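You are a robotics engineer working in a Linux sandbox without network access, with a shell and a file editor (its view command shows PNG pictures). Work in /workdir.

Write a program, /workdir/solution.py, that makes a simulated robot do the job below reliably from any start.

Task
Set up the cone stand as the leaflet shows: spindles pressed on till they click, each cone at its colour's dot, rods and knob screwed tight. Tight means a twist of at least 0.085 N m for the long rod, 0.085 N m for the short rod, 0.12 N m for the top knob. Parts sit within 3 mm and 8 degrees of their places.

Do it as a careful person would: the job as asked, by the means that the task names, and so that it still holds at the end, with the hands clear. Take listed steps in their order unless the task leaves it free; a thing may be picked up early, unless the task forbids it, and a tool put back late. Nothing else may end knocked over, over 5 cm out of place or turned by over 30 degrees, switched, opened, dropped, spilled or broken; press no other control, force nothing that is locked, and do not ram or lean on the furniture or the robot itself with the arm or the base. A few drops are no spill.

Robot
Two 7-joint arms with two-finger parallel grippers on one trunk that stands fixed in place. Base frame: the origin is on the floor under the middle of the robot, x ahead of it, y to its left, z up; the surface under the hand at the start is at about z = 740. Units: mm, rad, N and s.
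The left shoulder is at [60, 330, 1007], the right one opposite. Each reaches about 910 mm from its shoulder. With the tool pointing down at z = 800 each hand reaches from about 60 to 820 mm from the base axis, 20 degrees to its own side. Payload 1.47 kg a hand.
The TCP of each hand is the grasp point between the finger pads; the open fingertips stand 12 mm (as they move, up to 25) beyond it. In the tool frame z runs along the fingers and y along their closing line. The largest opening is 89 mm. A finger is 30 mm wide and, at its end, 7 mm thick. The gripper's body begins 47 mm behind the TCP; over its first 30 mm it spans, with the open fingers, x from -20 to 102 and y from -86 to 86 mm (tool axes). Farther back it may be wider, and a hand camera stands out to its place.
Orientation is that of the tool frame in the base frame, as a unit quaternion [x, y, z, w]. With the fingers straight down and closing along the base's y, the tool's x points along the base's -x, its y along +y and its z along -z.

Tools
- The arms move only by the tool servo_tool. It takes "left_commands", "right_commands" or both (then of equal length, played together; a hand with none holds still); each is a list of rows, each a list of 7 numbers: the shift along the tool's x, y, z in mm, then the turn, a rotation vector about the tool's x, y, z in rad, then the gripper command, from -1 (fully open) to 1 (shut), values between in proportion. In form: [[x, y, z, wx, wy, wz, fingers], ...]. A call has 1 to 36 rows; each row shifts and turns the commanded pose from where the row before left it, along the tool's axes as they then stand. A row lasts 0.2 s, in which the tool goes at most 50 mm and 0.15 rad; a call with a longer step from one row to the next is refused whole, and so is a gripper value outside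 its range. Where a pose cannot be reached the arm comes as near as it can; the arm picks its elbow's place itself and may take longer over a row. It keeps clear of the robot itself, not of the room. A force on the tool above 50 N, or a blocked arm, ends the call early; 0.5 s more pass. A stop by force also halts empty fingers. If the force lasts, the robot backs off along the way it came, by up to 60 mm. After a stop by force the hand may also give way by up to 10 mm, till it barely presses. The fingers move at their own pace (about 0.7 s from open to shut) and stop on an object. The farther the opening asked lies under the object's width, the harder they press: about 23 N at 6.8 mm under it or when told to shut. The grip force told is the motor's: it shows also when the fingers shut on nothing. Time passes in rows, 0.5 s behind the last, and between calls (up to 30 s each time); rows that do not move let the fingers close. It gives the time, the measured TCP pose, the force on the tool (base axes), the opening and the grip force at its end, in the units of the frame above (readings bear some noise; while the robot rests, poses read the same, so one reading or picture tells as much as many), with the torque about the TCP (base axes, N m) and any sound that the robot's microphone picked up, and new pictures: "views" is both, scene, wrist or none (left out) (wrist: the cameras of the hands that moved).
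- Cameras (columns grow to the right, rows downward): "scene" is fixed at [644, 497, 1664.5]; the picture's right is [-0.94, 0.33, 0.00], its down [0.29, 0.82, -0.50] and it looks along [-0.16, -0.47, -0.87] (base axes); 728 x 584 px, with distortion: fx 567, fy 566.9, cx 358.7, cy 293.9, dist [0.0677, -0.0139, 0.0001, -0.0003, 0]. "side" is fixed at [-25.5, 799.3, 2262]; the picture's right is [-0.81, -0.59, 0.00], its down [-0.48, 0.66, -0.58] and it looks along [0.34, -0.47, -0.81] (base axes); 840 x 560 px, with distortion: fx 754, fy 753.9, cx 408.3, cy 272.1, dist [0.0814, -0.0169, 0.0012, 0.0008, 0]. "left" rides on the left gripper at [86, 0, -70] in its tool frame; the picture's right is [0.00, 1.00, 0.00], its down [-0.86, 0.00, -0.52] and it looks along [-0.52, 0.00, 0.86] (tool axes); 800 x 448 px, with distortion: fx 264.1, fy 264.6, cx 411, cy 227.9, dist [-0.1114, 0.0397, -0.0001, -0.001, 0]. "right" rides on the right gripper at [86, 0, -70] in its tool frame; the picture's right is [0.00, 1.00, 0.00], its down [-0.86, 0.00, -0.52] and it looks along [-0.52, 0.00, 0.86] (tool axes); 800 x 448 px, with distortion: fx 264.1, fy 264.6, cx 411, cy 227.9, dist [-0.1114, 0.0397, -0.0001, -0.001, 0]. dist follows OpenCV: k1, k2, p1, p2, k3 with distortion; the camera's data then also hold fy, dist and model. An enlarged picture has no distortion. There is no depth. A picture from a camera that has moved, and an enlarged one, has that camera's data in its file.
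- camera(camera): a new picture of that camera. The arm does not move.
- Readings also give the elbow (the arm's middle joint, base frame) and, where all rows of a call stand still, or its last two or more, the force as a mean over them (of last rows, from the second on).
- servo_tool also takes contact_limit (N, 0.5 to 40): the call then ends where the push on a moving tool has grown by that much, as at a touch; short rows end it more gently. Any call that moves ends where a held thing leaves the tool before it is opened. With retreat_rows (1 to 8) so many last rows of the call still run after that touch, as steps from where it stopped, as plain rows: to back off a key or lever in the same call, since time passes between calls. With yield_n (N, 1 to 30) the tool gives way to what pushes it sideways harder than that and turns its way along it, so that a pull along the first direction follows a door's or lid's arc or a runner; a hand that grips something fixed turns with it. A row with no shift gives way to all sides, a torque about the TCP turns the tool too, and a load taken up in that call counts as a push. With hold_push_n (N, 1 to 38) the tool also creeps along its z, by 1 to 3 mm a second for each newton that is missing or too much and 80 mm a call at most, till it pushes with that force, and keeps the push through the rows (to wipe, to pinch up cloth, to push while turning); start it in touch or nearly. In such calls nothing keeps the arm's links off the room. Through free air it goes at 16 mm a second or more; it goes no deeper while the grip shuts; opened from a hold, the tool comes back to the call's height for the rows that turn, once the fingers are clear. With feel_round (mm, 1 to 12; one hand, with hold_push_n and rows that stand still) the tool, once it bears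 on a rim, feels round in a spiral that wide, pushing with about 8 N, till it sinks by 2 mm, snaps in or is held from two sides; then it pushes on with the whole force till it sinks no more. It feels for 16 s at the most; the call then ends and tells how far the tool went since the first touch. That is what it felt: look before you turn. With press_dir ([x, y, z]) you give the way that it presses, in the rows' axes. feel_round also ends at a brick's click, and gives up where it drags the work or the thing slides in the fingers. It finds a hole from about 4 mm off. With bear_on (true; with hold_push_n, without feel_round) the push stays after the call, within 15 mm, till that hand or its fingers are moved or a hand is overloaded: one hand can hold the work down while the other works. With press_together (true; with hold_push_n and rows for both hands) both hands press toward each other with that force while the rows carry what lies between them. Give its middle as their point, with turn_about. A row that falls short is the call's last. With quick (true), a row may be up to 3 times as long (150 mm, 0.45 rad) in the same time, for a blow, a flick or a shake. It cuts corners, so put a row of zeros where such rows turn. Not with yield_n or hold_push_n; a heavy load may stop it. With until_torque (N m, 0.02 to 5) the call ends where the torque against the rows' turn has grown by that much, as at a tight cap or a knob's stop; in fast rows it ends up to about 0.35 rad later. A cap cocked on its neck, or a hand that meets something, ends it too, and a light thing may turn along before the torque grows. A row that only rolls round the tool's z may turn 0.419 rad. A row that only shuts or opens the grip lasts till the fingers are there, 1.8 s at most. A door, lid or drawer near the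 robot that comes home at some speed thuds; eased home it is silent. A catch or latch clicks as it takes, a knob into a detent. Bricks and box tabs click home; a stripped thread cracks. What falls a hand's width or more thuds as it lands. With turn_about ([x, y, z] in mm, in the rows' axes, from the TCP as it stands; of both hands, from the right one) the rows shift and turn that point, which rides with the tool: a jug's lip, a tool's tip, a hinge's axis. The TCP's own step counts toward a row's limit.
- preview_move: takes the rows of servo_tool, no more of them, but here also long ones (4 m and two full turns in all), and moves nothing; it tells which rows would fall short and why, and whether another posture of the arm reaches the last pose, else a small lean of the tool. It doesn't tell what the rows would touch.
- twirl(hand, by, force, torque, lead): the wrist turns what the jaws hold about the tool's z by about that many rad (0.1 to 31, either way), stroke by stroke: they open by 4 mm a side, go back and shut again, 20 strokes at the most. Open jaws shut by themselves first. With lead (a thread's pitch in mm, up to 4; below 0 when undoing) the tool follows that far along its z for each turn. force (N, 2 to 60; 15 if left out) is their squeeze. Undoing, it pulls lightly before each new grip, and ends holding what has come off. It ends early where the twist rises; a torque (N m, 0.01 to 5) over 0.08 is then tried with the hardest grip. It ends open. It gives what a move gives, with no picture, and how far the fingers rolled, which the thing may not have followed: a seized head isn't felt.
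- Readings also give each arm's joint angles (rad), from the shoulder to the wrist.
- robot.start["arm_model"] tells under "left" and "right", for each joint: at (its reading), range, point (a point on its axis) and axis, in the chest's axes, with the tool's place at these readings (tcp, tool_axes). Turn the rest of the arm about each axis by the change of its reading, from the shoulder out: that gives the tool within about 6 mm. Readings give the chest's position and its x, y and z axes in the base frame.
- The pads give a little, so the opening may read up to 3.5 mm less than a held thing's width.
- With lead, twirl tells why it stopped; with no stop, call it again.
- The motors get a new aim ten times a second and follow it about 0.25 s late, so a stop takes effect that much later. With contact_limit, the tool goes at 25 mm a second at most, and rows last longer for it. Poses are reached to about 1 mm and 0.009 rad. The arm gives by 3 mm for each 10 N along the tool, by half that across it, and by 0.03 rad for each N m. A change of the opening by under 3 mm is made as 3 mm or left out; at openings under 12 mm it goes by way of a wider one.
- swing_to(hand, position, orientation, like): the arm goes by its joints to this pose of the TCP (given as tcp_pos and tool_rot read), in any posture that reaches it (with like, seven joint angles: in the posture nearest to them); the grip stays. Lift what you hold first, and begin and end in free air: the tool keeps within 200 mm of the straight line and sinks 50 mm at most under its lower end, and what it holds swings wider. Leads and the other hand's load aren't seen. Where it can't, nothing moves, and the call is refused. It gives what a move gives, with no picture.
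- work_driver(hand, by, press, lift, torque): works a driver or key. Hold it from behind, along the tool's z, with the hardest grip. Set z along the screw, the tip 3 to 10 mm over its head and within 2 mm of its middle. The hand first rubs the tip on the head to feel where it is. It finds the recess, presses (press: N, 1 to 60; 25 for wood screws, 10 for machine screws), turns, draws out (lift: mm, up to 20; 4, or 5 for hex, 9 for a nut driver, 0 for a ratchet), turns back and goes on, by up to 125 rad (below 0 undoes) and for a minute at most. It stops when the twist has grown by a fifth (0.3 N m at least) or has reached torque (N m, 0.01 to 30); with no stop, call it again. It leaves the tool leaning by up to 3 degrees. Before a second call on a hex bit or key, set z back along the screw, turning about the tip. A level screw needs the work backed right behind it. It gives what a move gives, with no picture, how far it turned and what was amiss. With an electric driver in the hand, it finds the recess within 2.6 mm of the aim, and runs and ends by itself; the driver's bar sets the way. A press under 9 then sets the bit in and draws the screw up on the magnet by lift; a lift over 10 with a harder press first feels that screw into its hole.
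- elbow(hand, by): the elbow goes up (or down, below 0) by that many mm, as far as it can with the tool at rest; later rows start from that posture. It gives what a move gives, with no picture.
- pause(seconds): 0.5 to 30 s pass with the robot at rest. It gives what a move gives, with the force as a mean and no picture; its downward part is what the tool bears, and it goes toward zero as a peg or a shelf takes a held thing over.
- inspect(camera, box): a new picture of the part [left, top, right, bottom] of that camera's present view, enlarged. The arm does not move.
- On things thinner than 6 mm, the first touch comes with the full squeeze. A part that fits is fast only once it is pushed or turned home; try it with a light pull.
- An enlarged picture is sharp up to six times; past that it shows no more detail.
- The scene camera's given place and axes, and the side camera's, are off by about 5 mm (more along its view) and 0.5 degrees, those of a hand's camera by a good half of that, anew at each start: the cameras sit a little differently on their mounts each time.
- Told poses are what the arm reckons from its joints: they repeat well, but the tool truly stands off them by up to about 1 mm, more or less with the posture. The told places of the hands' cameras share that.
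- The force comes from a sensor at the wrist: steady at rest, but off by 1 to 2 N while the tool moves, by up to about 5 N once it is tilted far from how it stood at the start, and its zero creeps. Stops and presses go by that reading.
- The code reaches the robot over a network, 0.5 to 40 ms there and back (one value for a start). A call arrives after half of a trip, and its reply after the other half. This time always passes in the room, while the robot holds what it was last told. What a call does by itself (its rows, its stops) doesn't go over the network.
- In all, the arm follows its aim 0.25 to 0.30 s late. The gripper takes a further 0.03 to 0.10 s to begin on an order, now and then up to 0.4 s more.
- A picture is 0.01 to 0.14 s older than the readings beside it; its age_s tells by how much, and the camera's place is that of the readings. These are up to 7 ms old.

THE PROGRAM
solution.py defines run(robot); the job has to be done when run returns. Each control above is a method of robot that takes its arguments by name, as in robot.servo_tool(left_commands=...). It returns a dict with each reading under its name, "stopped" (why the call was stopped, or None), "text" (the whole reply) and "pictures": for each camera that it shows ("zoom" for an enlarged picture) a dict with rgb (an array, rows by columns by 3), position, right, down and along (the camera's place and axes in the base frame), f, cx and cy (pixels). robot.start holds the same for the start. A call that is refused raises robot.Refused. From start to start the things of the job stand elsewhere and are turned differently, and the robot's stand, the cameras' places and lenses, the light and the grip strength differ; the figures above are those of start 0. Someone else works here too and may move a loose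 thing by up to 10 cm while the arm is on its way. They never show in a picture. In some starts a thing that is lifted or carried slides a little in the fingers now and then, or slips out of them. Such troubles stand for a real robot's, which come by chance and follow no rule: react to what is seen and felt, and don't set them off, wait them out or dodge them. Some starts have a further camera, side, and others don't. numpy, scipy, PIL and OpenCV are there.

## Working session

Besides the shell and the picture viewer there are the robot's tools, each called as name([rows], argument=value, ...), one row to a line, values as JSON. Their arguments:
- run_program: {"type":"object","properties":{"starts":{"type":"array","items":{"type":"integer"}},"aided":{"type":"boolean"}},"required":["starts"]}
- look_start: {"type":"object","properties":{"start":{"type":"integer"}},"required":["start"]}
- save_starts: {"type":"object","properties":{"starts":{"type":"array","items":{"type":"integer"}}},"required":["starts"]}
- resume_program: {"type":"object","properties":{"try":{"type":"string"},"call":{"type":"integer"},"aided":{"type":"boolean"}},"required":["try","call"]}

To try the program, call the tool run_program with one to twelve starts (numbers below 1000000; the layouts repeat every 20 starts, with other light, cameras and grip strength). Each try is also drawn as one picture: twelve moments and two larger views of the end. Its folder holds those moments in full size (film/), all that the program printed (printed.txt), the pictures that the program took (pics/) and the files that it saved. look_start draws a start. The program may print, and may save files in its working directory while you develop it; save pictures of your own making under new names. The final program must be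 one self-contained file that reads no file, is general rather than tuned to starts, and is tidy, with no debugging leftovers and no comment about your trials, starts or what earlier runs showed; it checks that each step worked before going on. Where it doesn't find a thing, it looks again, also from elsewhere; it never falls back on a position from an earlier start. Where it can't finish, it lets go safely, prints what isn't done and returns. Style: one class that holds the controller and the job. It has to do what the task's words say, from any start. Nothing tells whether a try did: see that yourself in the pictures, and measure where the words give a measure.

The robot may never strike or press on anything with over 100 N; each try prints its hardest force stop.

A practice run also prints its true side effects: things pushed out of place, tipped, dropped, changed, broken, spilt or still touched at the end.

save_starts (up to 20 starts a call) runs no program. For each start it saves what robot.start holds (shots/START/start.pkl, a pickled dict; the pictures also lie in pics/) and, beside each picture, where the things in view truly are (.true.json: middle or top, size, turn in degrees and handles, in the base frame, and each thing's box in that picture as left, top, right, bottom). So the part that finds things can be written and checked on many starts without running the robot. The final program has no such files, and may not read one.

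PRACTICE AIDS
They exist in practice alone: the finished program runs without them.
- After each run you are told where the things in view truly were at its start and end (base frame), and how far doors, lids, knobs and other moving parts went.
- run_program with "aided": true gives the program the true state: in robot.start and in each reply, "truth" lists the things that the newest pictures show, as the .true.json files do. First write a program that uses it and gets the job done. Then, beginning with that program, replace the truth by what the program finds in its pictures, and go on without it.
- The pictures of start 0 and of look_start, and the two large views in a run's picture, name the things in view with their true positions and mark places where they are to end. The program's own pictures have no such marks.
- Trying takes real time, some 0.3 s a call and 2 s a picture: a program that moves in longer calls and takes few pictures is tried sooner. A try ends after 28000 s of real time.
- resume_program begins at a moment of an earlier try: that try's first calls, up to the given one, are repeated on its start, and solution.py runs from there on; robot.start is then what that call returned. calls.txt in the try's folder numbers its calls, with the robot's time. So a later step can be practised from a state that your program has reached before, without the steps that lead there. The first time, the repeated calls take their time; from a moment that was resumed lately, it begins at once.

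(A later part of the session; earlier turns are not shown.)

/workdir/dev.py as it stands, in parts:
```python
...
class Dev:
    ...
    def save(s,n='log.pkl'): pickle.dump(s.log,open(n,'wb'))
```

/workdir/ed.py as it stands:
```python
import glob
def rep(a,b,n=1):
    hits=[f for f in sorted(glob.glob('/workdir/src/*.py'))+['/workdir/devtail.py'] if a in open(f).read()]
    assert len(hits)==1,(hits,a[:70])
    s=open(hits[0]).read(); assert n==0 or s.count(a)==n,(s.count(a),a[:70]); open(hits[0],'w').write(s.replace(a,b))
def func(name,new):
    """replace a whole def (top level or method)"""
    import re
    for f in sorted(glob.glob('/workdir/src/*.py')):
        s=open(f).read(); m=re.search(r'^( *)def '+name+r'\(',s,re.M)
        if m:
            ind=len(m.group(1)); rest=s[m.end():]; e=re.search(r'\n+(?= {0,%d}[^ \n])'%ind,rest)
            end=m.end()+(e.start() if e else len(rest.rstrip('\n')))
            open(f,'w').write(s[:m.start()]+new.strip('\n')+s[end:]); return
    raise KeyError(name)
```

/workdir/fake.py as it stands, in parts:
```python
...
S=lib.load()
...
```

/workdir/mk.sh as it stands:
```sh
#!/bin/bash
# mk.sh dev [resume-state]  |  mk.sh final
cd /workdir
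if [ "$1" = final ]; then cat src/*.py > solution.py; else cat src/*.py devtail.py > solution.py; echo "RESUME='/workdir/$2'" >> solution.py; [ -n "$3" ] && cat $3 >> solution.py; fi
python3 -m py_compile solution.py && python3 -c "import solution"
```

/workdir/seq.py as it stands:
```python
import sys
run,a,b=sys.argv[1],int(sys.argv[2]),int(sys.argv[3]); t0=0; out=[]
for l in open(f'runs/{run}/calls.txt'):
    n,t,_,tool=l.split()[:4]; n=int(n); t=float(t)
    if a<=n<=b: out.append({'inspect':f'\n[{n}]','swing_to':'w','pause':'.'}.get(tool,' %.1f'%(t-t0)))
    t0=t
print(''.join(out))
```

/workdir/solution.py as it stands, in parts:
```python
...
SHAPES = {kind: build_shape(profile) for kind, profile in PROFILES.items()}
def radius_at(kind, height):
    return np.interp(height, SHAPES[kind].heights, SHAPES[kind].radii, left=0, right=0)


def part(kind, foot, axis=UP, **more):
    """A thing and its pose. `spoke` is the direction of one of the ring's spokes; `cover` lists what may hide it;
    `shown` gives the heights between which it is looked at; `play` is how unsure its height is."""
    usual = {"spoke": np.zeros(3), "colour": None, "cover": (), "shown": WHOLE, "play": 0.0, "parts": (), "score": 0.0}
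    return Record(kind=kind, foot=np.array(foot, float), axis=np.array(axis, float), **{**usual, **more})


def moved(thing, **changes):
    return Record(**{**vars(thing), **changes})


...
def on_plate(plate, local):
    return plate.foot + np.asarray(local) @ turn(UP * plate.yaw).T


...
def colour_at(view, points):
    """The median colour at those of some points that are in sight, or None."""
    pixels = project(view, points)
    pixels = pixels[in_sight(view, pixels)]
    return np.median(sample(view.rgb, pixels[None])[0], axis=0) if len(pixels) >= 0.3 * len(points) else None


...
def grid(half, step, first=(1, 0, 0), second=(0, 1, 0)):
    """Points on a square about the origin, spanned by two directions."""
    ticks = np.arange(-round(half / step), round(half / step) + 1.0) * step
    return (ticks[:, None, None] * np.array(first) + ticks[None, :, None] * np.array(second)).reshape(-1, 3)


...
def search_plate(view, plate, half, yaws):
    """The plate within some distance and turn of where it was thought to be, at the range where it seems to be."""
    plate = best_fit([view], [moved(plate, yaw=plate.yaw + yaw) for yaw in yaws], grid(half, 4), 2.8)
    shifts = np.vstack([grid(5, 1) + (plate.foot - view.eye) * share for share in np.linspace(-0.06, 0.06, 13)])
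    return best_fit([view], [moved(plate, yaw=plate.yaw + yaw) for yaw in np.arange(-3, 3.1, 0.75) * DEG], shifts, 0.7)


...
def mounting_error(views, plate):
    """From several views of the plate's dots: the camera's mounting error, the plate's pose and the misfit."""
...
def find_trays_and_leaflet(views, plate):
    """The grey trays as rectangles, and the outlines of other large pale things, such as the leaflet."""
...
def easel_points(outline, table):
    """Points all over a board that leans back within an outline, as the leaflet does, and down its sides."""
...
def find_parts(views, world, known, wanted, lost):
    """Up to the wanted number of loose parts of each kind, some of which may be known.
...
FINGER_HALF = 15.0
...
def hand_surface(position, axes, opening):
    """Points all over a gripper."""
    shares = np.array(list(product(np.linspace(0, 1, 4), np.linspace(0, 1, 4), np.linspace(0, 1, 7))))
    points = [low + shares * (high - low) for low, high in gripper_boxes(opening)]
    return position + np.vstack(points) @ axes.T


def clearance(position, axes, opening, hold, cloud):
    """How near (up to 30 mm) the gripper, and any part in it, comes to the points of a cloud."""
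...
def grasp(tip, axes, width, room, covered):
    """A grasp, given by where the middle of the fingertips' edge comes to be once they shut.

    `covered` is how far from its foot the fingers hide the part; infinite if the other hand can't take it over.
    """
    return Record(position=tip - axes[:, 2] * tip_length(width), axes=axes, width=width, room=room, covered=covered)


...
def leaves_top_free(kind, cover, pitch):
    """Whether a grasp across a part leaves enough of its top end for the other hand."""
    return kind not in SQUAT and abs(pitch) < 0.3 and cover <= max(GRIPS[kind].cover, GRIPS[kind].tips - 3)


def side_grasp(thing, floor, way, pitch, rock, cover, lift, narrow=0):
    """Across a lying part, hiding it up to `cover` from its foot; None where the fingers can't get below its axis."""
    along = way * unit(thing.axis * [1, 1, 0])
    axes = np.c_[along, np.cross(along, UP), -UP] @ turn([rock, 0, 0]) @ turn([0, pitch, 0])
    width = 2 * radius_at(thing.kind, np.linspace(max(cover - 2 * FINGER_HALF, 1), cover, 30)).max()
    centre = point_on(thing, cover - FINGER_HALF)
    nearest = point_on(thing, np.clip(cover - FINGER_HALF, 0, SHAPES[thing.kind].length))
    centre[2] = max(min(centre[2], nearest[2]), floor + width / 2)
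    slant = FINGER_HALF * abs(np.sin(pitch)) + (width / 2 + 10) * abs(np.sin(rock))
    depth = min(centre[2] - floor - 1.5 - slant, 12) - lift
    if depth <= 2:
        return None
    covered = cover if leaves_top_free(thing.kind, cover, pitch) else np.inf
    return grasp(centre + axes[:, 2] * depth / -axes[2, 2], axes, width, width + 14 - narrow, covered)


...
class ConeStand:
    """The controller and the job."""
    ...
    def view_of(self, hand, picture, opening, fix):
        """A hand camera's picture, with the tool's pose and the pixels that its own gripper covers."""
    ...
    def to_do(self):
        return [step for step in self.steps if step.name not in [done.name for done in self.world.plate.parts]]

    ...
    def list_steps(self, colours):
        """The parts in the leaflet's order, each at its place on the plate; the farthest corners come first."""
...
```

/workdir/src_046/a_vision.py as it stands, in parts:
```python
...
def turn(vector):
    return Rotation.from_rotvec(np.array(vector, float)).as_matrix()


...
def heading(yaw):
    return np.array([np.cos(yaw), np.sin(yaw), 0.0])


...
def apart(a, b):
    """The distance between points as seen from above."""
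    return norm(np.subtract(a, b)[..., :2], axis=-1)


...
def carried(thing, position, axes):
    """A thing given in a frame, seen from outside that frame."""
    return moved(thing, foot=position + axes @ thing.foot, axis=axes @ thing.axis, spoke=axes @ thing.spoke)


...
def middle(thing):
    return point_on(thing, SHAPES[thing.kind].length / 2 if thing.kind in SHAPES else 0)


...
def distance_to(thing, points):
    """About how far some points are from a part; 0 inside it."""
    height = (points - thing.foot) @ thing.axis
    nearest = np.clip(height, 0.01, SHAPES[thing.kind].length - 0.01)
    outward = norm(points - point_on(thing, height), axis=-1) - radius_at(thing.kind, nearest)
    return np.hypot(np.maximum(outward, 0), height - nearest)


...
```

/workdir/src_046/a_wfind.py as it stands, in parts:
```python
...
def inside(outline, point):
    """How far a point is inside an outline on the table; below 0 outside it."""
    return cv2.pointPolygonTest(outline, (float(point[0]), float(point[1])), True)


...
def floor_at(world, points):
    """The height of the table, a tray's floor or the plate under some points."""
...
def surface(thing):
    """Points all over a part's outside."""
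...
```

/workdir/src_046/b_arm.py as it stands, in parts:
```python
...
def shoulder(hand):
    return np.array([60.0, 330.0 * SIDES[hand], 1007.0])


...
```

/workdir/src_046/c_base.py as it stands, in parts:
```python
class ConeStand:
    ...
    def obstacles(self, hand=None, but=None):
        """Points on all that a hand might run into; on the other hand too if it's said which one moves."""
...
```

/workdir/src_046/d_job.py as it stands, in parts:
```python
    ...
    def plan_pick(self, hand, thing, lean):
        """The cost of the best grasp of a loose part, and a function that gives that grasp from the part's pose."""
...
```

run_program(starts=[79,78,77,76,75,74], aided=false)

```text
start 79: the program ran to its end; ended at 1775 s after 1315 calls; force stops 0; side effects: none; picture: runs/046_start79/film.png
truly, at the start (base frame, mm): cone stand base middle [556.0, -77.0, 752.0], turned -86.0 degrees; cone pad middle [399.0, 316.0, 750.0], turned -92.0 degrees; cone holder middle [460.0, 333.0, 763.0], turned -83.0 degrees; yellow thread cone middle [583.0, -392.0, 793.0], turned -178.0 degrees; cone pad middle [397.0, 238.0, 750.0], turned -92.0 degrees; cone holder middle [626.0, 150.0, 757.0], turned -1.0 degrees; red thread cone middle [607.0, -237.0, 793.0], turned -90.0 degrees; cone pad middle [394.0, 160.0, 750.0], turned -92.0 degrees; cone holder middle [456.0, 238.0, 763.0], turned 1.0 degrees; green thread cone middle [589.0, -465.0, 793.0], turned 179.0 degrees; cone pad middle [392.0, 82.0, 750.0], turned -92.0 degrees; cone holder middle [458.0, 126.0, 763.0], turned -82.0 degrees; blue thread cone middle [576.0, -306.0, 793.0], turned 178.0 degrees; thread guide ring middle [464.0, -425.0, 755.0], turned -90.0 degrees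; cone spindle middle [539.0, 322.0, 754.0], turned 85.0 degrees; cone spindle middle [529.0, 264.0, 752.0], turned 89.0 degrees
truly, at the end (base frame, mm): cone stand base middle [556.0, -77.0, 752.0], turned -86.0 degrees; cone pad middle [504.0, -31.0, 758.0], turned 39.0 degrees; cone holder middle [504.0, -31.0, 783.0], turned -123.0 degrees; yellow thread cone middle [505.0, -31.0, 810.0], turned -176.0 degrees; cone pad middle [602.0, -24.0, 758.0], turned -62.0 degrees; cone holder middle [601.0, -25.0, 783.0], turned -11.0 degrees; red thread cone middle [511.0, -129.0, 810.0], turned -110.0 degrees; cone pad middle [609.0, -122.0, 758.0], turned -72.0 degrees; cone holder middle [511.0, -129.0, 783.0], turned -38.0 degrees; green thread cone middle [601.0, -25.0, 810.0], turned 109.0 degrees; cone pad middle [510.0, -129.0, 758.0], turned -162.0 degrees; cone holder middle [608.0, -122.0, 783.0], turned -107.0 degrees; blue thread cone middle [610.0, -121.0, 810.0], turned -102.0 degrees; thread guide ring middle [556.0, -77.0, 920.0], turned -85.0 degrees; cone spindle middle [511.0, -129.0, 783.0], turned 115.0 degrees; cone spindle middle [601.0, -24.0, 783.0], turned 108.0 degrees
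Trouble: the knob slipped out of the fingers.
The cone stand is set up.

start 78: the program ran to its end; ended at 1521 s after 1082 calls; force stops 0; side effects: none; picture: runs/046_start78/film.png
truly, at the start (base frame, mm): cone stand base middle [503.0, 62.0, 752.0], turned -91.0 degrees; cone pad middle [336.0, 457.0, 750.0], turned -87.0 degrees; cone holder middle [416.0, 462.0, 763.0], turned -87.0 degrees; yellow thread cone middle [482.0, -255.0, 793.0], turned -91.0 degrees; cone pad middle [341.0, 379.0, 750.0], turned -87.0 degrees; cone holder middle [435.0, 371.0, 763.0], turned 87.0 degrees; red thread cone middle [605.0, -156.0, 787.0], turned 34.0 degrees; cone pad middle [345.0, 301.0, 750.0], turned -87.0 degrees; cone holder middle [437.0, 282.0, 763.0], turned 24.0 degrees; green thread cone middle [480.0, -333.0, 793.0], turned -91.0 degrees; cone pad middle [349.0, 223.0, 750.0], turned -87.0 degrees; cone holder middle [416.0, 216.0, 763.0], turned -123.0 degrees; blue thread cone middle [484.0, -177.0, 793.0], turned -91.0 degrees; thread guide ring middle [336.0, -282.0, 755.0], turned -91.0 degrees; cone spindle middle [595.0, 483.0, 746.0], turned 118.0 degrees; cone spindle middle [478.0, 412.0, 752.0], turned 21.0 degrees
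truly, at the end (base frame, mm): cone stand base middle [502.0, 62.0, 752.0], turned -91.0 degrees; cone pad middle [454.0, 112.0, 758.0], turned 72.0 degrees; cone holder middle [453.0, 14.0, 783.0], turned -145.0 degrees; yellow thread cone middle [455.0, 111.0, 810.0], turned -111.0 degrees; cone pad middle [551.0, 13.0, 758.0], turned -116.0 degrees; cone holder middle [454.0, 112.0, 783.0], turned 46.0 degrees; red thread cone middle [452.0, 15.0, 810.0], turned 24.0 degrees; cone pad middle [552.0, 110.0, 758.0], turned -106.0 degrees; cone holder middle [552.0, 111.0, 783.0], turned 14.0 degrees; green thread cone middle [552.0, 110.0, 810.0], turned -171.0 degrees; cone pad middle [453.0, 14.0, 758.0], turned -46.0 degrees; cone holder middle [551.0, 13.0, 783.0], turned -152.0 degrees; blue thread cone middle [552.0, 13.0, 810.0], turned -10.0 degrees; thread guide ring middle [502.0, 62.0, 920.0], turned -91.0 degrees; cone spindle middle [552.0, 110.0, 783.0], turned 119.0 degrees; cone spindle middle [454.0, 112.0, 783.0], turned 143.0 degrees
The cone stand is set up.

start 77: the program ran to its end; ended at 1473 s after 1197 calls; force stops 0; side effects: none; picture: runs/046_start77/film.png
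truly, at the start (base frame, mm): cone stand base middle [607.0, 15.0, 752.0], turned -90.0 degrees; cone pad middle [484.0, 421.0, 750.0], turned -86.0 degrees; cone holder middle [554.0, 420.0, 763.0], turned -19.0 degrees; yellow thread cone middle [704.0, -298.0, 787.0], turned 157.0 degrees; cone pad middle [455.0, 334.0, 750.0], turned -90.0 degrees; cone holder middle [710.0, 257.0, 757.0], turned 53.0 degrees; red thread cone middle [585.0, -177.0, 793.0], turned -84.0 degrees; cone pad middle [455.0, 256.0, 750.0], turned -90.0 degrees; cone holder middle [565.0, 366.0, 763.0], turned -85.0 degrees; green thread cone middle [578.0, -356.0, 793.0], turned -138.0 degrees; cone pad middle [455.0, 178.0, 750.0], turned -90.0 degrees; cone holder middle [529.0, 192.0, 763.0], turned 72.0 degrees; blue thread cone middle [704.0, -212.0, 787.0], turned -37.0 degrees; thread guide ring middle [454.0, -373.0, 755.0], turned -79.0 degrees; cone spindle middle [663.0, 407.0, 746.0], turned -33.0 degrees; cone spindle middle [709.0, 360.0, 746.0], turned 67.0 degrees
truly, at the end (base frame, mm): cone stand base middle [607.0, 15.0, 752.0], turned -90.0 degrees; cone pad middle [484.0, 421.0, 750.0], turned -86.0 degrees; cone holder middle [554.0, 420.0, 763.0], turned -19.0 degrees; yellow thread cone middle [704.0, -298.0, 787.0], turned 157.0 degrees; cone pad middle [455.0, 334.0, 750.0], turned -90.0 degrees; cone holder middle [710.0, 257.0, 757.0], turned 53.0 degrees; red thread cone middle [585.0, -177.0, 793.0], turned -84.0 degrees; cone pad middle [455.0, 256.0, 750.0], turned -90.0 degrees; cone holder middle [565.0, 366.0, 763.0], turned -85.0 degrees; green thread cone middle [578.0, -356.0, 793.0], turned -138.0 degrees; cone pad middle [455.0, 178.0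, 750.0], turned -90.0 degrees; cone holder middle [529.0, 192.0, 763.0], turned 72.0 degrees; blue thread cone middle [704.0, -212.0, 787.0], turned -37.0 degrees; thread guide ring middle [454.0, -373.0, 755.0], turned -79.0 degrees; cone spindle middle [558.0, -34.0, 783.0], turned 115.0 degrees; cone spindle middle [656.0, -34.0, 783.0], turned 127.0 degrees
Trouble: the spindle isn't where it was.
Trouble: the spindle is out of reach.
Trouble: the spindle is out of reach.
Trouble: the spindle is out of reach.
Trouble: the spindle is out of reach.
Trouble: the spindle is out of reach.
Trouble: the spindle is out of reach.
Trouble: the spindle is out of reach.
Not done: spindle for the yellow corner, pad for the blue corner, pad for the green corner, pad for the red corner, pad for the yellow corner, holder for the blue corner, holder for the green corner, holder for the red corner, holder for the yellow corner, long rod, short rod, cone for the blue corner, cone for the green corner, cone for the red corner, cone for the yellow corner, ring, knob.

start 76: the program ran to its end; ended at 1577 s after 1125 calls; force stops 0; side effects: none; picture: runs/046_start76/film.png
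truly, at the start (base frame, mm): cone stand base middle [551.0, -30.0, 752.0], turned -84.0 degrees; cone pad middle [405.0, 362.0, 750.0], turned -90.0 degrees; cone holder middle [485.0, 362.0, 763.0], turned -90.0 degrees; yellow thread cone middle [524.0, -365.0, 793.0], turned 109.0 degrees; cone pad middle [405.0, 284.0, 750.0], turned -90.0 degrees; cone holder middle [574.0, 283.0, 763.0], turned 75.0 degrees; red thread cone middle [647.0, -200.0, 787.0], turned -92.0 degrees; cone pad middle [405.0, 206.0, 750.0], turned -90.0 degrees; cone holder middle [497.0, 215.0, 763.0], turned 10.0 degrees; green thread cone middle [546.0, -440.0, 793.0], turned -86.0 degrees; cone pad middle [405.0, 128.0, 750.0], turned -90.0 degrees; cone holder middle [485.0, 128.0, 763.0], turned -90.0 degrees; blue thread cone middle [525.0, -256.0, 793.0], turned 151.0 degrees; thread guide ring middle [398.0, -404.0, 755.0], turned -86.0 degrees; cone spindle middle [629.0, 366.0, 746.0], turned 118.0 degrees; cone spindle middle [631.0, 277.0, 746.0], turned 151.0 degrees
truly, at the end (base frame, mm): cone stand base middle [550.0, -31.0, 752.0], turned -84.0 degrees; cone pad middle [496.0, 13.0, 758.0], turned -60.0 degrees; cone holder middle [496.0, 12.0, 783.0], turned -130.0 degrees; yellow thread cone middle [497.0, 12.0, 810.0], turned 125.0 degrees; cone pad middle [594.0, 22.0, 758.0], turned -117.0 degrees; cone holder middle [506.0, -86.0, 783.0], turned 45.0 degrees; red thread cone middle [506.0, -86.0, 810.0], turned -92.0 degrees; cone pad middle [603.0, -75.0, 758.0], turned -61.0 degrees; cone holder middle [594.0, 22.0, 783.0], turned 6.0 degrees; green thread cone middle [594.0, 22.0, 810.0], turned -145.0 degrees; cone pad middle [506.0, -85.0, 758.0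], turned -149.0 degrees; cone holder middle [604.0, -75.0, 783.0], turned -100.0 degrees; blue thread cone middle [604.0, -75.0, 810.0], turned -109.0 degrees; thread guide ring middle [550.0, -31.0, 920.0], turned -85.0 degrees; cone spindle middle [604.0, -75.0, 783.0], turned 134.0 degrees; cone spindle middle [593.0, 23.0, 783.0], turned 134.0 degrees
The cone stand is set up.

start 75: the program ran to its end; ended at 1732 s after 1280 calls; force stops 0; side effects: none; picture: runs/046_start75/film.png
truly, at the start (base frame, mm): cone stand base middle [598.0, -41.0, 752.0], turned -94.0 degrees; cone pad middle [452.0, 377.0, 750.0], turned -94.0 degrees; cone holder middle [511.0, 363.0, 763.0], turned 103.0 degrees; yellow thread cone middle [624.0, -359.0, 793.0], turned -91.0 degrees; cone pad middle [447.0, 299.0, 750.0], turned -94.0 degrees; cone holder middle [700.0, 225.0, 757.0], turned -39.0 degrees; red thread cone middle [630.0, -217.0, 793.0], turned -90.0 degrees; cone pad middle [432.0, 226.0, 750.0], turned -128.0 degrees; cone holder middle [610.0, 324.0, 763.0], turned 169.0 degrees; green thread cone middle [622.0, -437.0, 793.0], turned -91.0 degrees; cone pad middle [436.0, 143.0, 750.0], turned -94.0 degrees; cone holder middle [512.0, 159.0, 763.0], turned -99.0 degrees; blue thread cone middle [625.0, -281.0, 793.0], turned -91.0 degrees; thread guide ring middle [478.0, -387.0, 755.0], turned -91.0 degrees; cone spindle middle [687.0, 369.0, 746.0], turned 8.0 degrees; cone spindle middle [576.0, 273.0, 752.0], turned -13.0 degrees
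truly, at the end (base frame, mm): cone stand base middle [596.0, -41.0, 752.0], turned -94.0 degrees; cone pad middle [551.0, 12.0, 758.0], turned -35.0 degrees; cone holder middle [550.0, 12.0, 783.0], turned 74.0 degrees; yellow thread cone middle [551.0, 11.0, 810.0], turned -81.0 degrees; cone pad middle [648.0, 4.0, 758.0], turned -124.0 degrees; cone holder middle [542.0, -86.0, 783.0], turned -68.0 degrees; red thread cone middle [542.0, -86.0, 810.0], turned -90.0 degrees; cone pad middle [641.0, -93.0, 758.0], turned -98.0 degrees; cone holder middle [648.0, 4.0, 783.0], turned 140.0 degrees; green thread cone middle [649.0, 3.0, 810.0], turned -160.0 degrees; cone pad middle [543.0, -86.0, 758.0], turned -63.0 degrees; cone holder middle [641.0, -93.0, 783.0], turned -129.0 degrees; blue thread cone middle [640.0, -92.0, 810.0], turned -71.0 degrees; thread guide ring middle [596.0, -41.0, 920.0], turned -94.0 degrees; cone spindle middle [551.0, 12.0, 783.0], turned 104.0 degrees; cone spindle middle [648.0, 4.0, 783.0], turned 132.0 degrees
Trouble: the spindle slipped out of the fingers.
The cone stand is set up.

start 74: the program ran to its end; ended at 1740 s after 1277 calls; force stops 0; side effects: none; picture: runs/046_start74/film.png
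truly, at the start (base frame, mm): cone stand base middle [498.0, -125.0, 752.0], turned -88.0 degrees; cone pad middle [349.0, 267.0, 750.0], turned -91.0 degrees; cone holder middle [429.0, 265.0, 763.0], turned -91.0 degrees; yellow thread cone middle [601.0, -453.0, 787.0], turned -165.0 degrees; cone pad middle [347.0, 189.0, 750.0], turned -91.0 degrees; cone holder middle [428.0, 94.0, 763.0], turned 81.0 degrees; red thread cone middle [572.0, -284.0, 787.0], turned -101.0 degrees; cone pad middle [345.0, 111.0, 750.0], turned -91.0 degrees; cone holder middle [599.0, 95.0, 757.0], turned 110.0 degrees; green thread cone middle [465.0, -547.0, 793.0], turned -88.0 degrees; cone pad middle [344.0, 33.0, 750.0], turned -91.0 degrees; cone holder middle [424.0, 31.0, 763.0], turned -91.0 degrees; blue thread cone middle [660.0, -363.0, 787.0], turned -176.0 degrees; thread guide ring middle [318.0, -505.0, 755.0], turned -88.0 degrees; cone spindle middle [499.0, 263.0, 775.0], turned -91.0 degrees; cone spindle middle [623.0, 227.0, 746.0], turned 132.0 degrees
truly, at the end (base frame, mm): cone stand base middle [498.0, -125.0, 752.0], turned -88.0 degrees; cone pad middle [447.0, -78.0, 758.0], turned -108.0 degrees; cone holder middle [448.0, -78.0, 783.0], turned -121.0 degrees; yellow thread cone middle [448.0, -78.0, 810.0], turned -165.0 degrees; cone pad middle [546.0, -74.0, 758.0], turned -61.0 degrees; cone holder middle [549.0, -173.0, 783.0], turned 51.0 degrees; red thread cone middle [452.0, -176.0, 810.0], turned -100.0 degrees; cone pad middle [548.0, -173.0, 758.0], turned -71.0 degrees; cone holder middle [451.0, -176.0, 783.0], turned 90.0 degrees; green thread cone middle [546.0, -75.0, 810.0], turned -158.0 degrees; cone pad middle [450.0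, -176.0, 758.0], turned -174.0 degrees; cone holder middle [546.0, -75.0, 783.0], turned -90.0 degrees; blue thread cone middle [548.0, -172.0, 810.0], turned -76.0 degrees; thread guide ring middle [498.0, -125.0, 920.0], turned -88.0 degrees; cone spindle middle [545.0, -75.0, 783.0], turned -120.0 degrees; cone spindle middle [548.0, -173.0, 783.0], turned 119.0 degrees
Trouble: the pad slipped out of the fingers.
Trouble: the pad isn't where it was.
The cone stand is set up.
```

```bash
cd /workdir; ls runs/046_start77/film; python3 - <<'E'
from PIL import Image
import glob
F=sorted(glob.glob('/workdir/runs/046_start77/film/*.png'))
a,b=Image.open(F[0]),Image.open(F[-1]); print(a.size)
im=Image.new('RGB',(1400,700))
for i,x in enumerate((a,b)): im.paste(x.crop((130,200,480,550)).resize((700,700),Image.LANCZOS),(700*i,0))
im.save('/workdir/pics/a.png')
E
```

```text
00_0s.png
01_34s.png
02_82s.png
03_117s.png
04_219s.png
05_304s.png
06_491s.png
07_674s.png
08_881s.png
09_1029s.png
10_1268s.png
11_1473s.png
(640, 400)
```

View /workdir/pics/a.png

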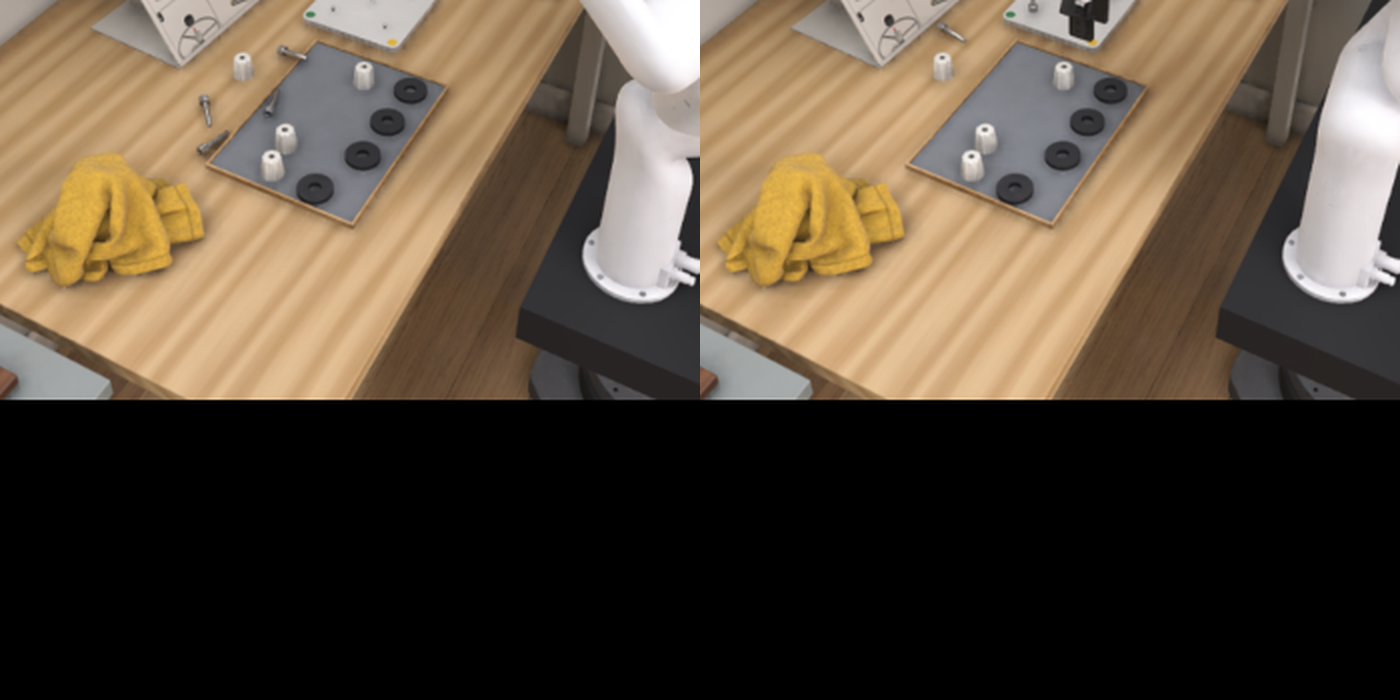

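```bash
cd /workdir; cat > t28.py <<'E'
"""rebuilds the last survey of a clean run from its pictures"""
import sys,glob,re,json,pickle,numpy as np
from PIL import Image
import solution as S
np.set_printoptions(precision=1,suppress=True)
def load(f):
    d=json.load(open(f[:-3]+'json')); d['rgb']=np.array(Image.open(f).convert('RGB')); return d
run='046_start77'
F=sorted(glob.glob(f'runs/{run}/pics/*_zoom.png'),key=lambda f:int(re.findall(r'(\d+)_zoom',f)[0]))
c=S.ConeStand.__new__(S.ConeStand); c.white={h:np.full(3,220.) for h in S.SIDES}; Z=np.zeros(6)
v=c.view_of('left',load(F[0]),88,Z); p=S.search_plate(v,S.part('plate',[560,0,754],yaw=0.),260,np.arange(-45,45,5)*S.DEG); ray=p.foot-v.eye; p=S.moved(p,foot=p.foot+ray/ray[2]*(754-p.foot[2]))
fix={}
for h,G in (('left',F[1:7]),('right',F[7:13])):
    fix[h],p,e=S.mounting_error([c.view_of(h,load(f),88,Z) for f in G],p)
    c.white[h]=np.median([S.colour_at(c.view_of(h,load(f),88,fix[h]),S.on_plate(p,S.grid(60,15))) for f in G],axis=0)
c.world=w=S.Record(plate=p,trays=[],walls=[],easel=None,pegs=[],loose=[],mistaken=[],blocked=[])
c.steps=c.list_steps(S.COLOURS); p.parts=tuple(c.steps[:3])
views=[c.view_of(h,load(f),24,fix[h]) for h,G in (('left',F[-26:-13]),('right',F[-13:])) for f in G]
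w.trays,w.walls=S.find_trays_and_leaflet(views,p); w.easel=np.vstack([S.easel_points(x,p.foot[2]-14) for x in w.walls])
w.loose=S.find_parts(views,w,[],{k:sum(s.kind==k for s in c.to_do()) for k in S.SURE},'spindle')
print(p.foot,[S.cv2.approxPolyDP(x,8,True)[:,0].tolist() for x in w.walls])
for t in w.loose:
    if t.kind in('spindle','holder'): print(t.kind,t.foot,t.axis.round(2).tolist(),round(t.score,2))
pickle.dump((w,c.steps),open('w77.pkl','wb'))
Image.fromarray(np.hstack([views[0].rgb,views[11].rgb])).save('pics/a.png')
E
OMP_NUM_THREADS=1 python3 t28.py; cat fake.py | head -30
```

```text
[607.4  15.  753.4] [[[775.3807983398438, -122.9693374633789], [995.3807983398438, -112.9693374633789], [1027.3807373046875, -36.96934127807617], [1027.3807373046875, 223.03065490722656], [991.3807983398438, 281.0306701660156], [805.3807983398438, 293.0306701660156]], [[559.3807983398438, -648.9693603515625], [681.3807983398438, -744.9693603515625], [923.3807983398438, -744.9693603515625], [969.3807983398438, -636.9693603515625], [623.3807983398438, -634.9693603515625], [559.3807983398438, -636.9693603515625]]]
holder [567.1 366.2 745.5] [0.0, -0.0, 1.0] 0.82
holder [530.8 192.  745.6] [-0.0, -0.0, 1.0] 0.81
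holder [711.9 256.4 739.5] [-0.0, 0.0, 1.0] 0.79
holder [556.  420.5 745.4] [0.0, -0.0, 1.0] 0.77
spindle [778.3 166.  749.4] [-0.98, 0.17, -0.12] 0.64
"""offline planning harness"""
import lib,pickle,numpy as np
from scipy.spatial.transform import Rotation
S=lib.load()
class Fake(S.ConeStand):
    def __init__(s,snap):
        s.__dict__.update(pickle.load(open(f'/workdir/runs/{snap}.pkl','rb'))); s.now={}; s.path=[]; s.clicked=False
        if not hasattr(s.world,'easel'): s.world.easel=np.vstack([S.easel_points(w,740) for w in s.world.walls])
        for h in S.SIDES: s.put(h,*s.aim[h]); s.now[h+'_opening']=(1-s.jaws[h])/2*88.7
    def put(s,h,p,A):
        s.now[h+'_tcp_pos']=np.array(p); s.now[h+'_tool_rot']=Rotation.from_matrix(A).as_quat(); s.now[h+'_joint angles']=S.posture(h,p,A); s.aim[h]=(np.array(p),A)
    def call(s,*a,**k): pass
    def swing_arm(s,h,stop): s.put(h,*S.stop_pose(h,stop)); s.path.append(stop[0].round().astype(int).tolist())
    def move(s,h,p,A=None,**k): s.put(h,p,s.aim[h][1] if A is None else A); return {'stopped':None}
    def set_jaws(s,h,o): s.now[h+'_opening']=o; s.jaws[h]=1-2*o/88.7
    def grab(s,h,thing,style):
        g=style(thing); s.park(S.OTHER[h]); s.put(h,g.position,g.axes); s.now[h+'_opening']=g.width
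        s.holds[h]=S.moved(S.hold_of(thing,g.position,g.axes),width=g.width,covered=g.covered); s.world.loose=[t for t in s.world.loose if t is not thing]
```

View /workdir/pics/a.png

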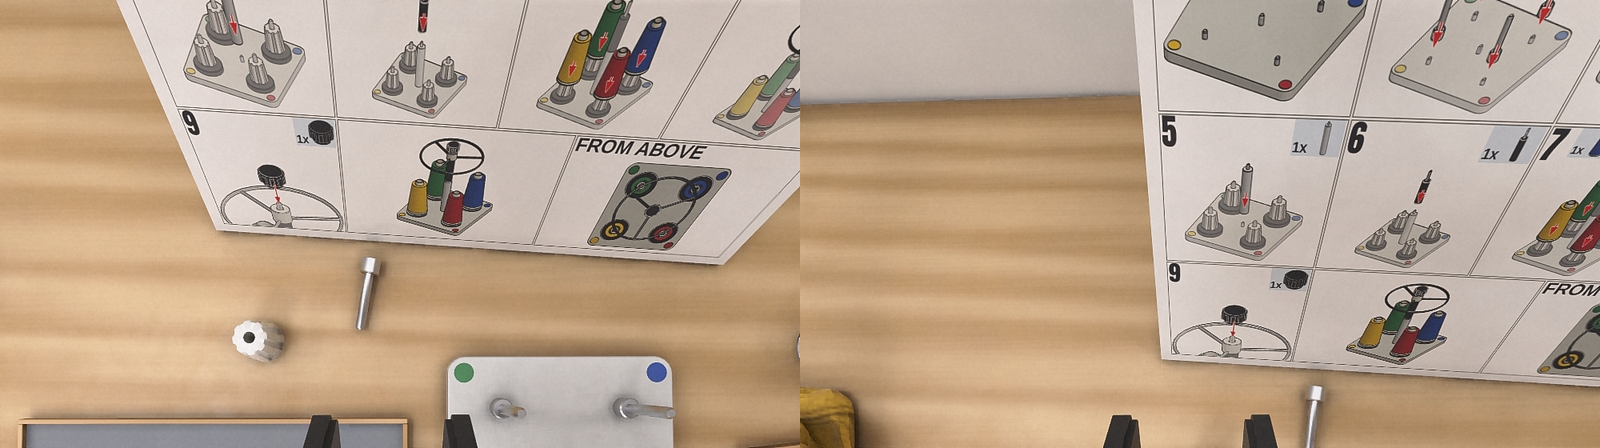

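```bash
cd /workdir; cat > t29.py <<'E'
"""t29.py module seed n: how often a part moved by up to 10 cm has no grasp"""
import sys,glob,pickle,importlib,collections,time,numpy as np
S=importlib.import_module(sys.argv[1]); rng=np.random.default_rng(int(sys.argv[2]))
np.set_printoptions(precision=0,suppress=True)
W=[]
for r in sorted(glob.glob('runs/0[234]*/st')):
    if r.split('/')[1][:3] not in('028','034','039','045','027','026','025'): continue
    f=min(glob.glob(r+'/*.pkl'),key=lambda f:int(f.split('/')[-1][:-4]),default=None)
    if f:
        d=pickle.load(open(f,'rb'))
        if len(d['world'].loose)==20 and hasattr(d['world'],'easel') and not any(np.linalg.norm(d['world'].plate.foot-x['world'].plate.foot)<1.5 for x in W): W.append(d)
n=collections.Counter(); bad=collections.Counter(); fails=[]
for i in range(int(sys.argv[3])):
    d=W[rng.integers(len(W))]; c=S.ConeStand.__new__(S.ConeStand); w=c.world=S.moved(d['world'],blocked=[],pegs=[]); t=w.loose[rng.integers(20)]
    order=list(S.FITS); w.loose=[x for x in w.loose if order.index(x.kind)>order.index(t.kind) or x is t or x.kind==t.kind and rng.random()<.5]
    m=S.middle(t); to=m+S.heading(rng.uniform(0,7))*rng.uniform(50,100); to[2]+=S.floor_at(w,to)-S.floor_at(w,m)
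    u=S.carried(S.moved(t,foot=t.foot-m),to,S.turn(S.UP*rng.uniform(-.6,.6))); P=S.surface(u)
    if np.ptp(S.floor_at(w,P))>0 or S.floor_at(w,to)>750 or min(S.distance_to(u,c.obstacles(but=t)).min(),99)<6 or any(S.inside(x,to)>0 for x in w.walls): continue
    w.loose=[u if x is t else x for x in w.loose]; n[u.kind]+=1
    if all(c.plan_pick(h,u,0)[0]==np.inf for h in S.SIDES):
        bad[u.kind]+=1; fails.append((w,u))
        print(u.kind,u.foot,u.axis.round(1).tolist(),'reach %.0f'%min(S.apart(to,S.shoulder(h)) for h in S.SIDES),'easel %.0f'%S.distance_to(u,w.easel).min(),flush=True)
print(len(W),dict(n),dict(bad)); pickle.dump(fails,open(f'fails{sys.argv[2]}.pkl','wb'))
E
export OMP_NUM_THREADS=1; timeout 560 python3 t29.py solution 1 1500 > o0.txt 2>&1 & timeout 560 python3 t29.py solution 2 1500 > o1.txt 2>&1; wait; cat o0.txt o1.txt | sort | head -50
```

```text
21 {'holder': 191, 'cone': 129, 'pad': 85, 'short rod': 41, 'spindle': 148, 'long rod': 36, 'knob': 63, 'ring': 29} {'spindle': 1}
21 {'holder': 197, 'pad': 77, 'cone': 123, 'spindle': 140, 'knob': 63, 'ring': 26, 'long rod': 34, 'short rod': 40} {'spindle': 1}
spindle [776. 104. 750.] [-0.9, 0.4, -0.1] reach 723 easel 31
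spindle [880. 170. 749.] [-0.6, -0.8, -0.1] reach 824 easel 17
```

```bash
cd /workdir; python3 - <<'E'
from ed import *
rep('''    """Across a lying part, hiding it up to `cover` from its foot; None where the fingers can't get below its axis."""
''','''    """Across a lying part, hiding it up to `cover` from its foot; None where the fingers can't get below its axis.

    Steeply pitched fingers take a thin part at its thickest, by the lower corners of their tips.
    """
''')
rep('''    slant = FINGER_HALF * abs(np.sin(pitch)) + (width / 2 + 10) * abs(np.sin(rock))
''','''    by_corner = abs(pitch) > 0.3 and 10 > radius_at(thing.kind, cover - FINGER_HALF) > SHAPES[thing.kind].radius - 0.5
    aside = 10.0 if by_corner else 0.0
    slant = (FINGER_HALF - aside) * abs(np.sin(pitch)) + (width / 2 + 10) * abs(np.sin(rock))
''')
rep('''    covered = cover if leaves_top_free(thing.kind, cover, pitch) else np.inf
    return grasp(centre + axes[:, 2] * depth / -axes[2, 2], axes, width, width + 14 - narrow, covered)
''','''    tip = centre + axes[:, 2] * depth / -axes[2, 2] + axes[:, 0] * aside * np.sign(axes[2, 0])
    return grasp(tip, axes, width, width + 14 - narrow, cover if leaves_top_free(thing.kind, cover, pitch) else np.inf)
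''')
E
./mk.sh final; awk 'length>120' solution.py; cat > t30.py <<'E'
import pickle,glob,time,numpy as np,solution as S
w,steps=pickle.load(open('w77.pkl','rb')); C=[(w,[t for t in w.loose if t.kind=='spindle'][0])]
for f in glob.glob('fails*.pkl'): C+=pickle.load(open(f,'rb'))
for w,u in C:
    c=S.ConeStand.__new__(S.ConeStand); c.world=w
    for h in S.SIDES:
        t=time.time(); k,st=c.plan_pick(h,u,0)
        print(u.foot.round(),h,round(k,1),{a:round(float(b),2) for a,b in st.keywords.items()} if st else '','%.1fs'%(time.time()-t))
        if st: g=st(u); print('   lowest',S.hand_surface(g.position,g.axes,g.width)[:,2].min().round(1),'easel',round(S.clearance(g.position,g.axes,g.room,None,w.easel),1))
E
OMP_NUM_THREADS=1 python3 t30.py; python3 seq.py 046_start77 315 400 | tr '\n' ' ' | cut -c1-600
```

```text
[778. 166. 749.] left 19.6 {'floor': 739.44, 'way': -1.0, 'pitch': 0.5, 'rock': 0.0, 'cover': 19.0, 'lift': 2.5, 'narrow': 0.0} 0.3s
   lowest 743.4 easel 4.1
[778. 166. 749.] right inf  0.3s
[776. 104. 750.] left 19.5 {'floor': 739.59, 'way': -1.0, 'pitch': 0.75, 'rock': -0.14, 'cover': 19.0, 'lift': 0.0, 'narrow': 0.0} 0.3s
   lowest 741.5 easel 11.5
[776. 104. 750.] right inf  0.3s
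[880. 170. 749.] left inf  0.2s
[880. 170. 749.] right inf  0.3s
 [315] 1.7 0.8 0.8 1.9 0.7 0.8 0.8 0.8 0.7 0.8 0.8 0.8 0.7 0.8 0.8 0.8 0.7 0.8 0.8 0.8 0.7 0.8 0.8 0.8 0.9 1.6wwwww. 0.8wwww. [354] 2.0 [356] 1.4 1.0w. 0.8 0.8 0.7 3.0 1.2 2.1www. 0.8ww. [375] 1.2 [377] 1.1 1.0 0.8 0.7 3.6 1.2 1.0 1.1www.ww. [393] [394] 0.9 0.7 0.8 2.1 0.7 0.8 
```

```bash
cd /workdir && ls && ls src && wc -l solution.py && ls runs | tail -15 && cat mk.sh
```

```text
__pycache__
cal.py
cal1.pkl
chk.py
dev.py
devtail.py
e.py
e1.py
e2.py
e3.py
e4.py
ed.py
end.py
fails1.pkl
fails2.pkl
fake.py
fine.py
last.py
lg
lib.py
meas.py
meas_more.py
mk.sh
mont.py
o0.txt
o1.txt
pics
press.py
probe.py
runs
seq.py
shapefit.py
shots
slips.py
sol_028.py
sol_035.py
sol_036.py
sol_046.py
solution.py
src
src_019
src_025
src_028
src_034
src_035
src_036
src_046
start0
t0.py
t1.py
t10.py
t11.py
t12.py
t13.py
t14.py
t15.py
t16.py
t17.py
t18.py
t19.py
t2.py
t20.py
t21.py
t22.py
t23.py
t24.py
t25.py
t26.py
t27.py
t28.py
t29.py
t3.py
t30.py
t4.py
t5.py
t6.py
t7.py
t8.py
t9.py
top.py
viz.py
vw.py
w77.pkl
x.py
x0.py
x1.py
x2.py
x3.py
x4.py
yaw.py
a_vision.py
a_wfind.py
b_arm.py
c_base.py
d_job.py
2006 solution.py
040_start59
041_start59
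042_start58
043_start58
044_start58
045_start26
045_start36
045_start4
045_start59
046_start74
046_start75
046_start76
046_start77
046_start78
046_start79
#!/bin/bash
# mk.sh dev [resume-state]  |  mk.sh final
cd /workdir
if [ "$1" = final ]; then cat src/*.py > solution.py; else cat src/*.py devtail.py > solution.py; echo "RESUME='/workdir/$2'" >> solution.py; [ -n "$3" ] && cat $3 >> solution.py; fi
python3 -m py_compile solution.py && python3 -c "import solution"
```

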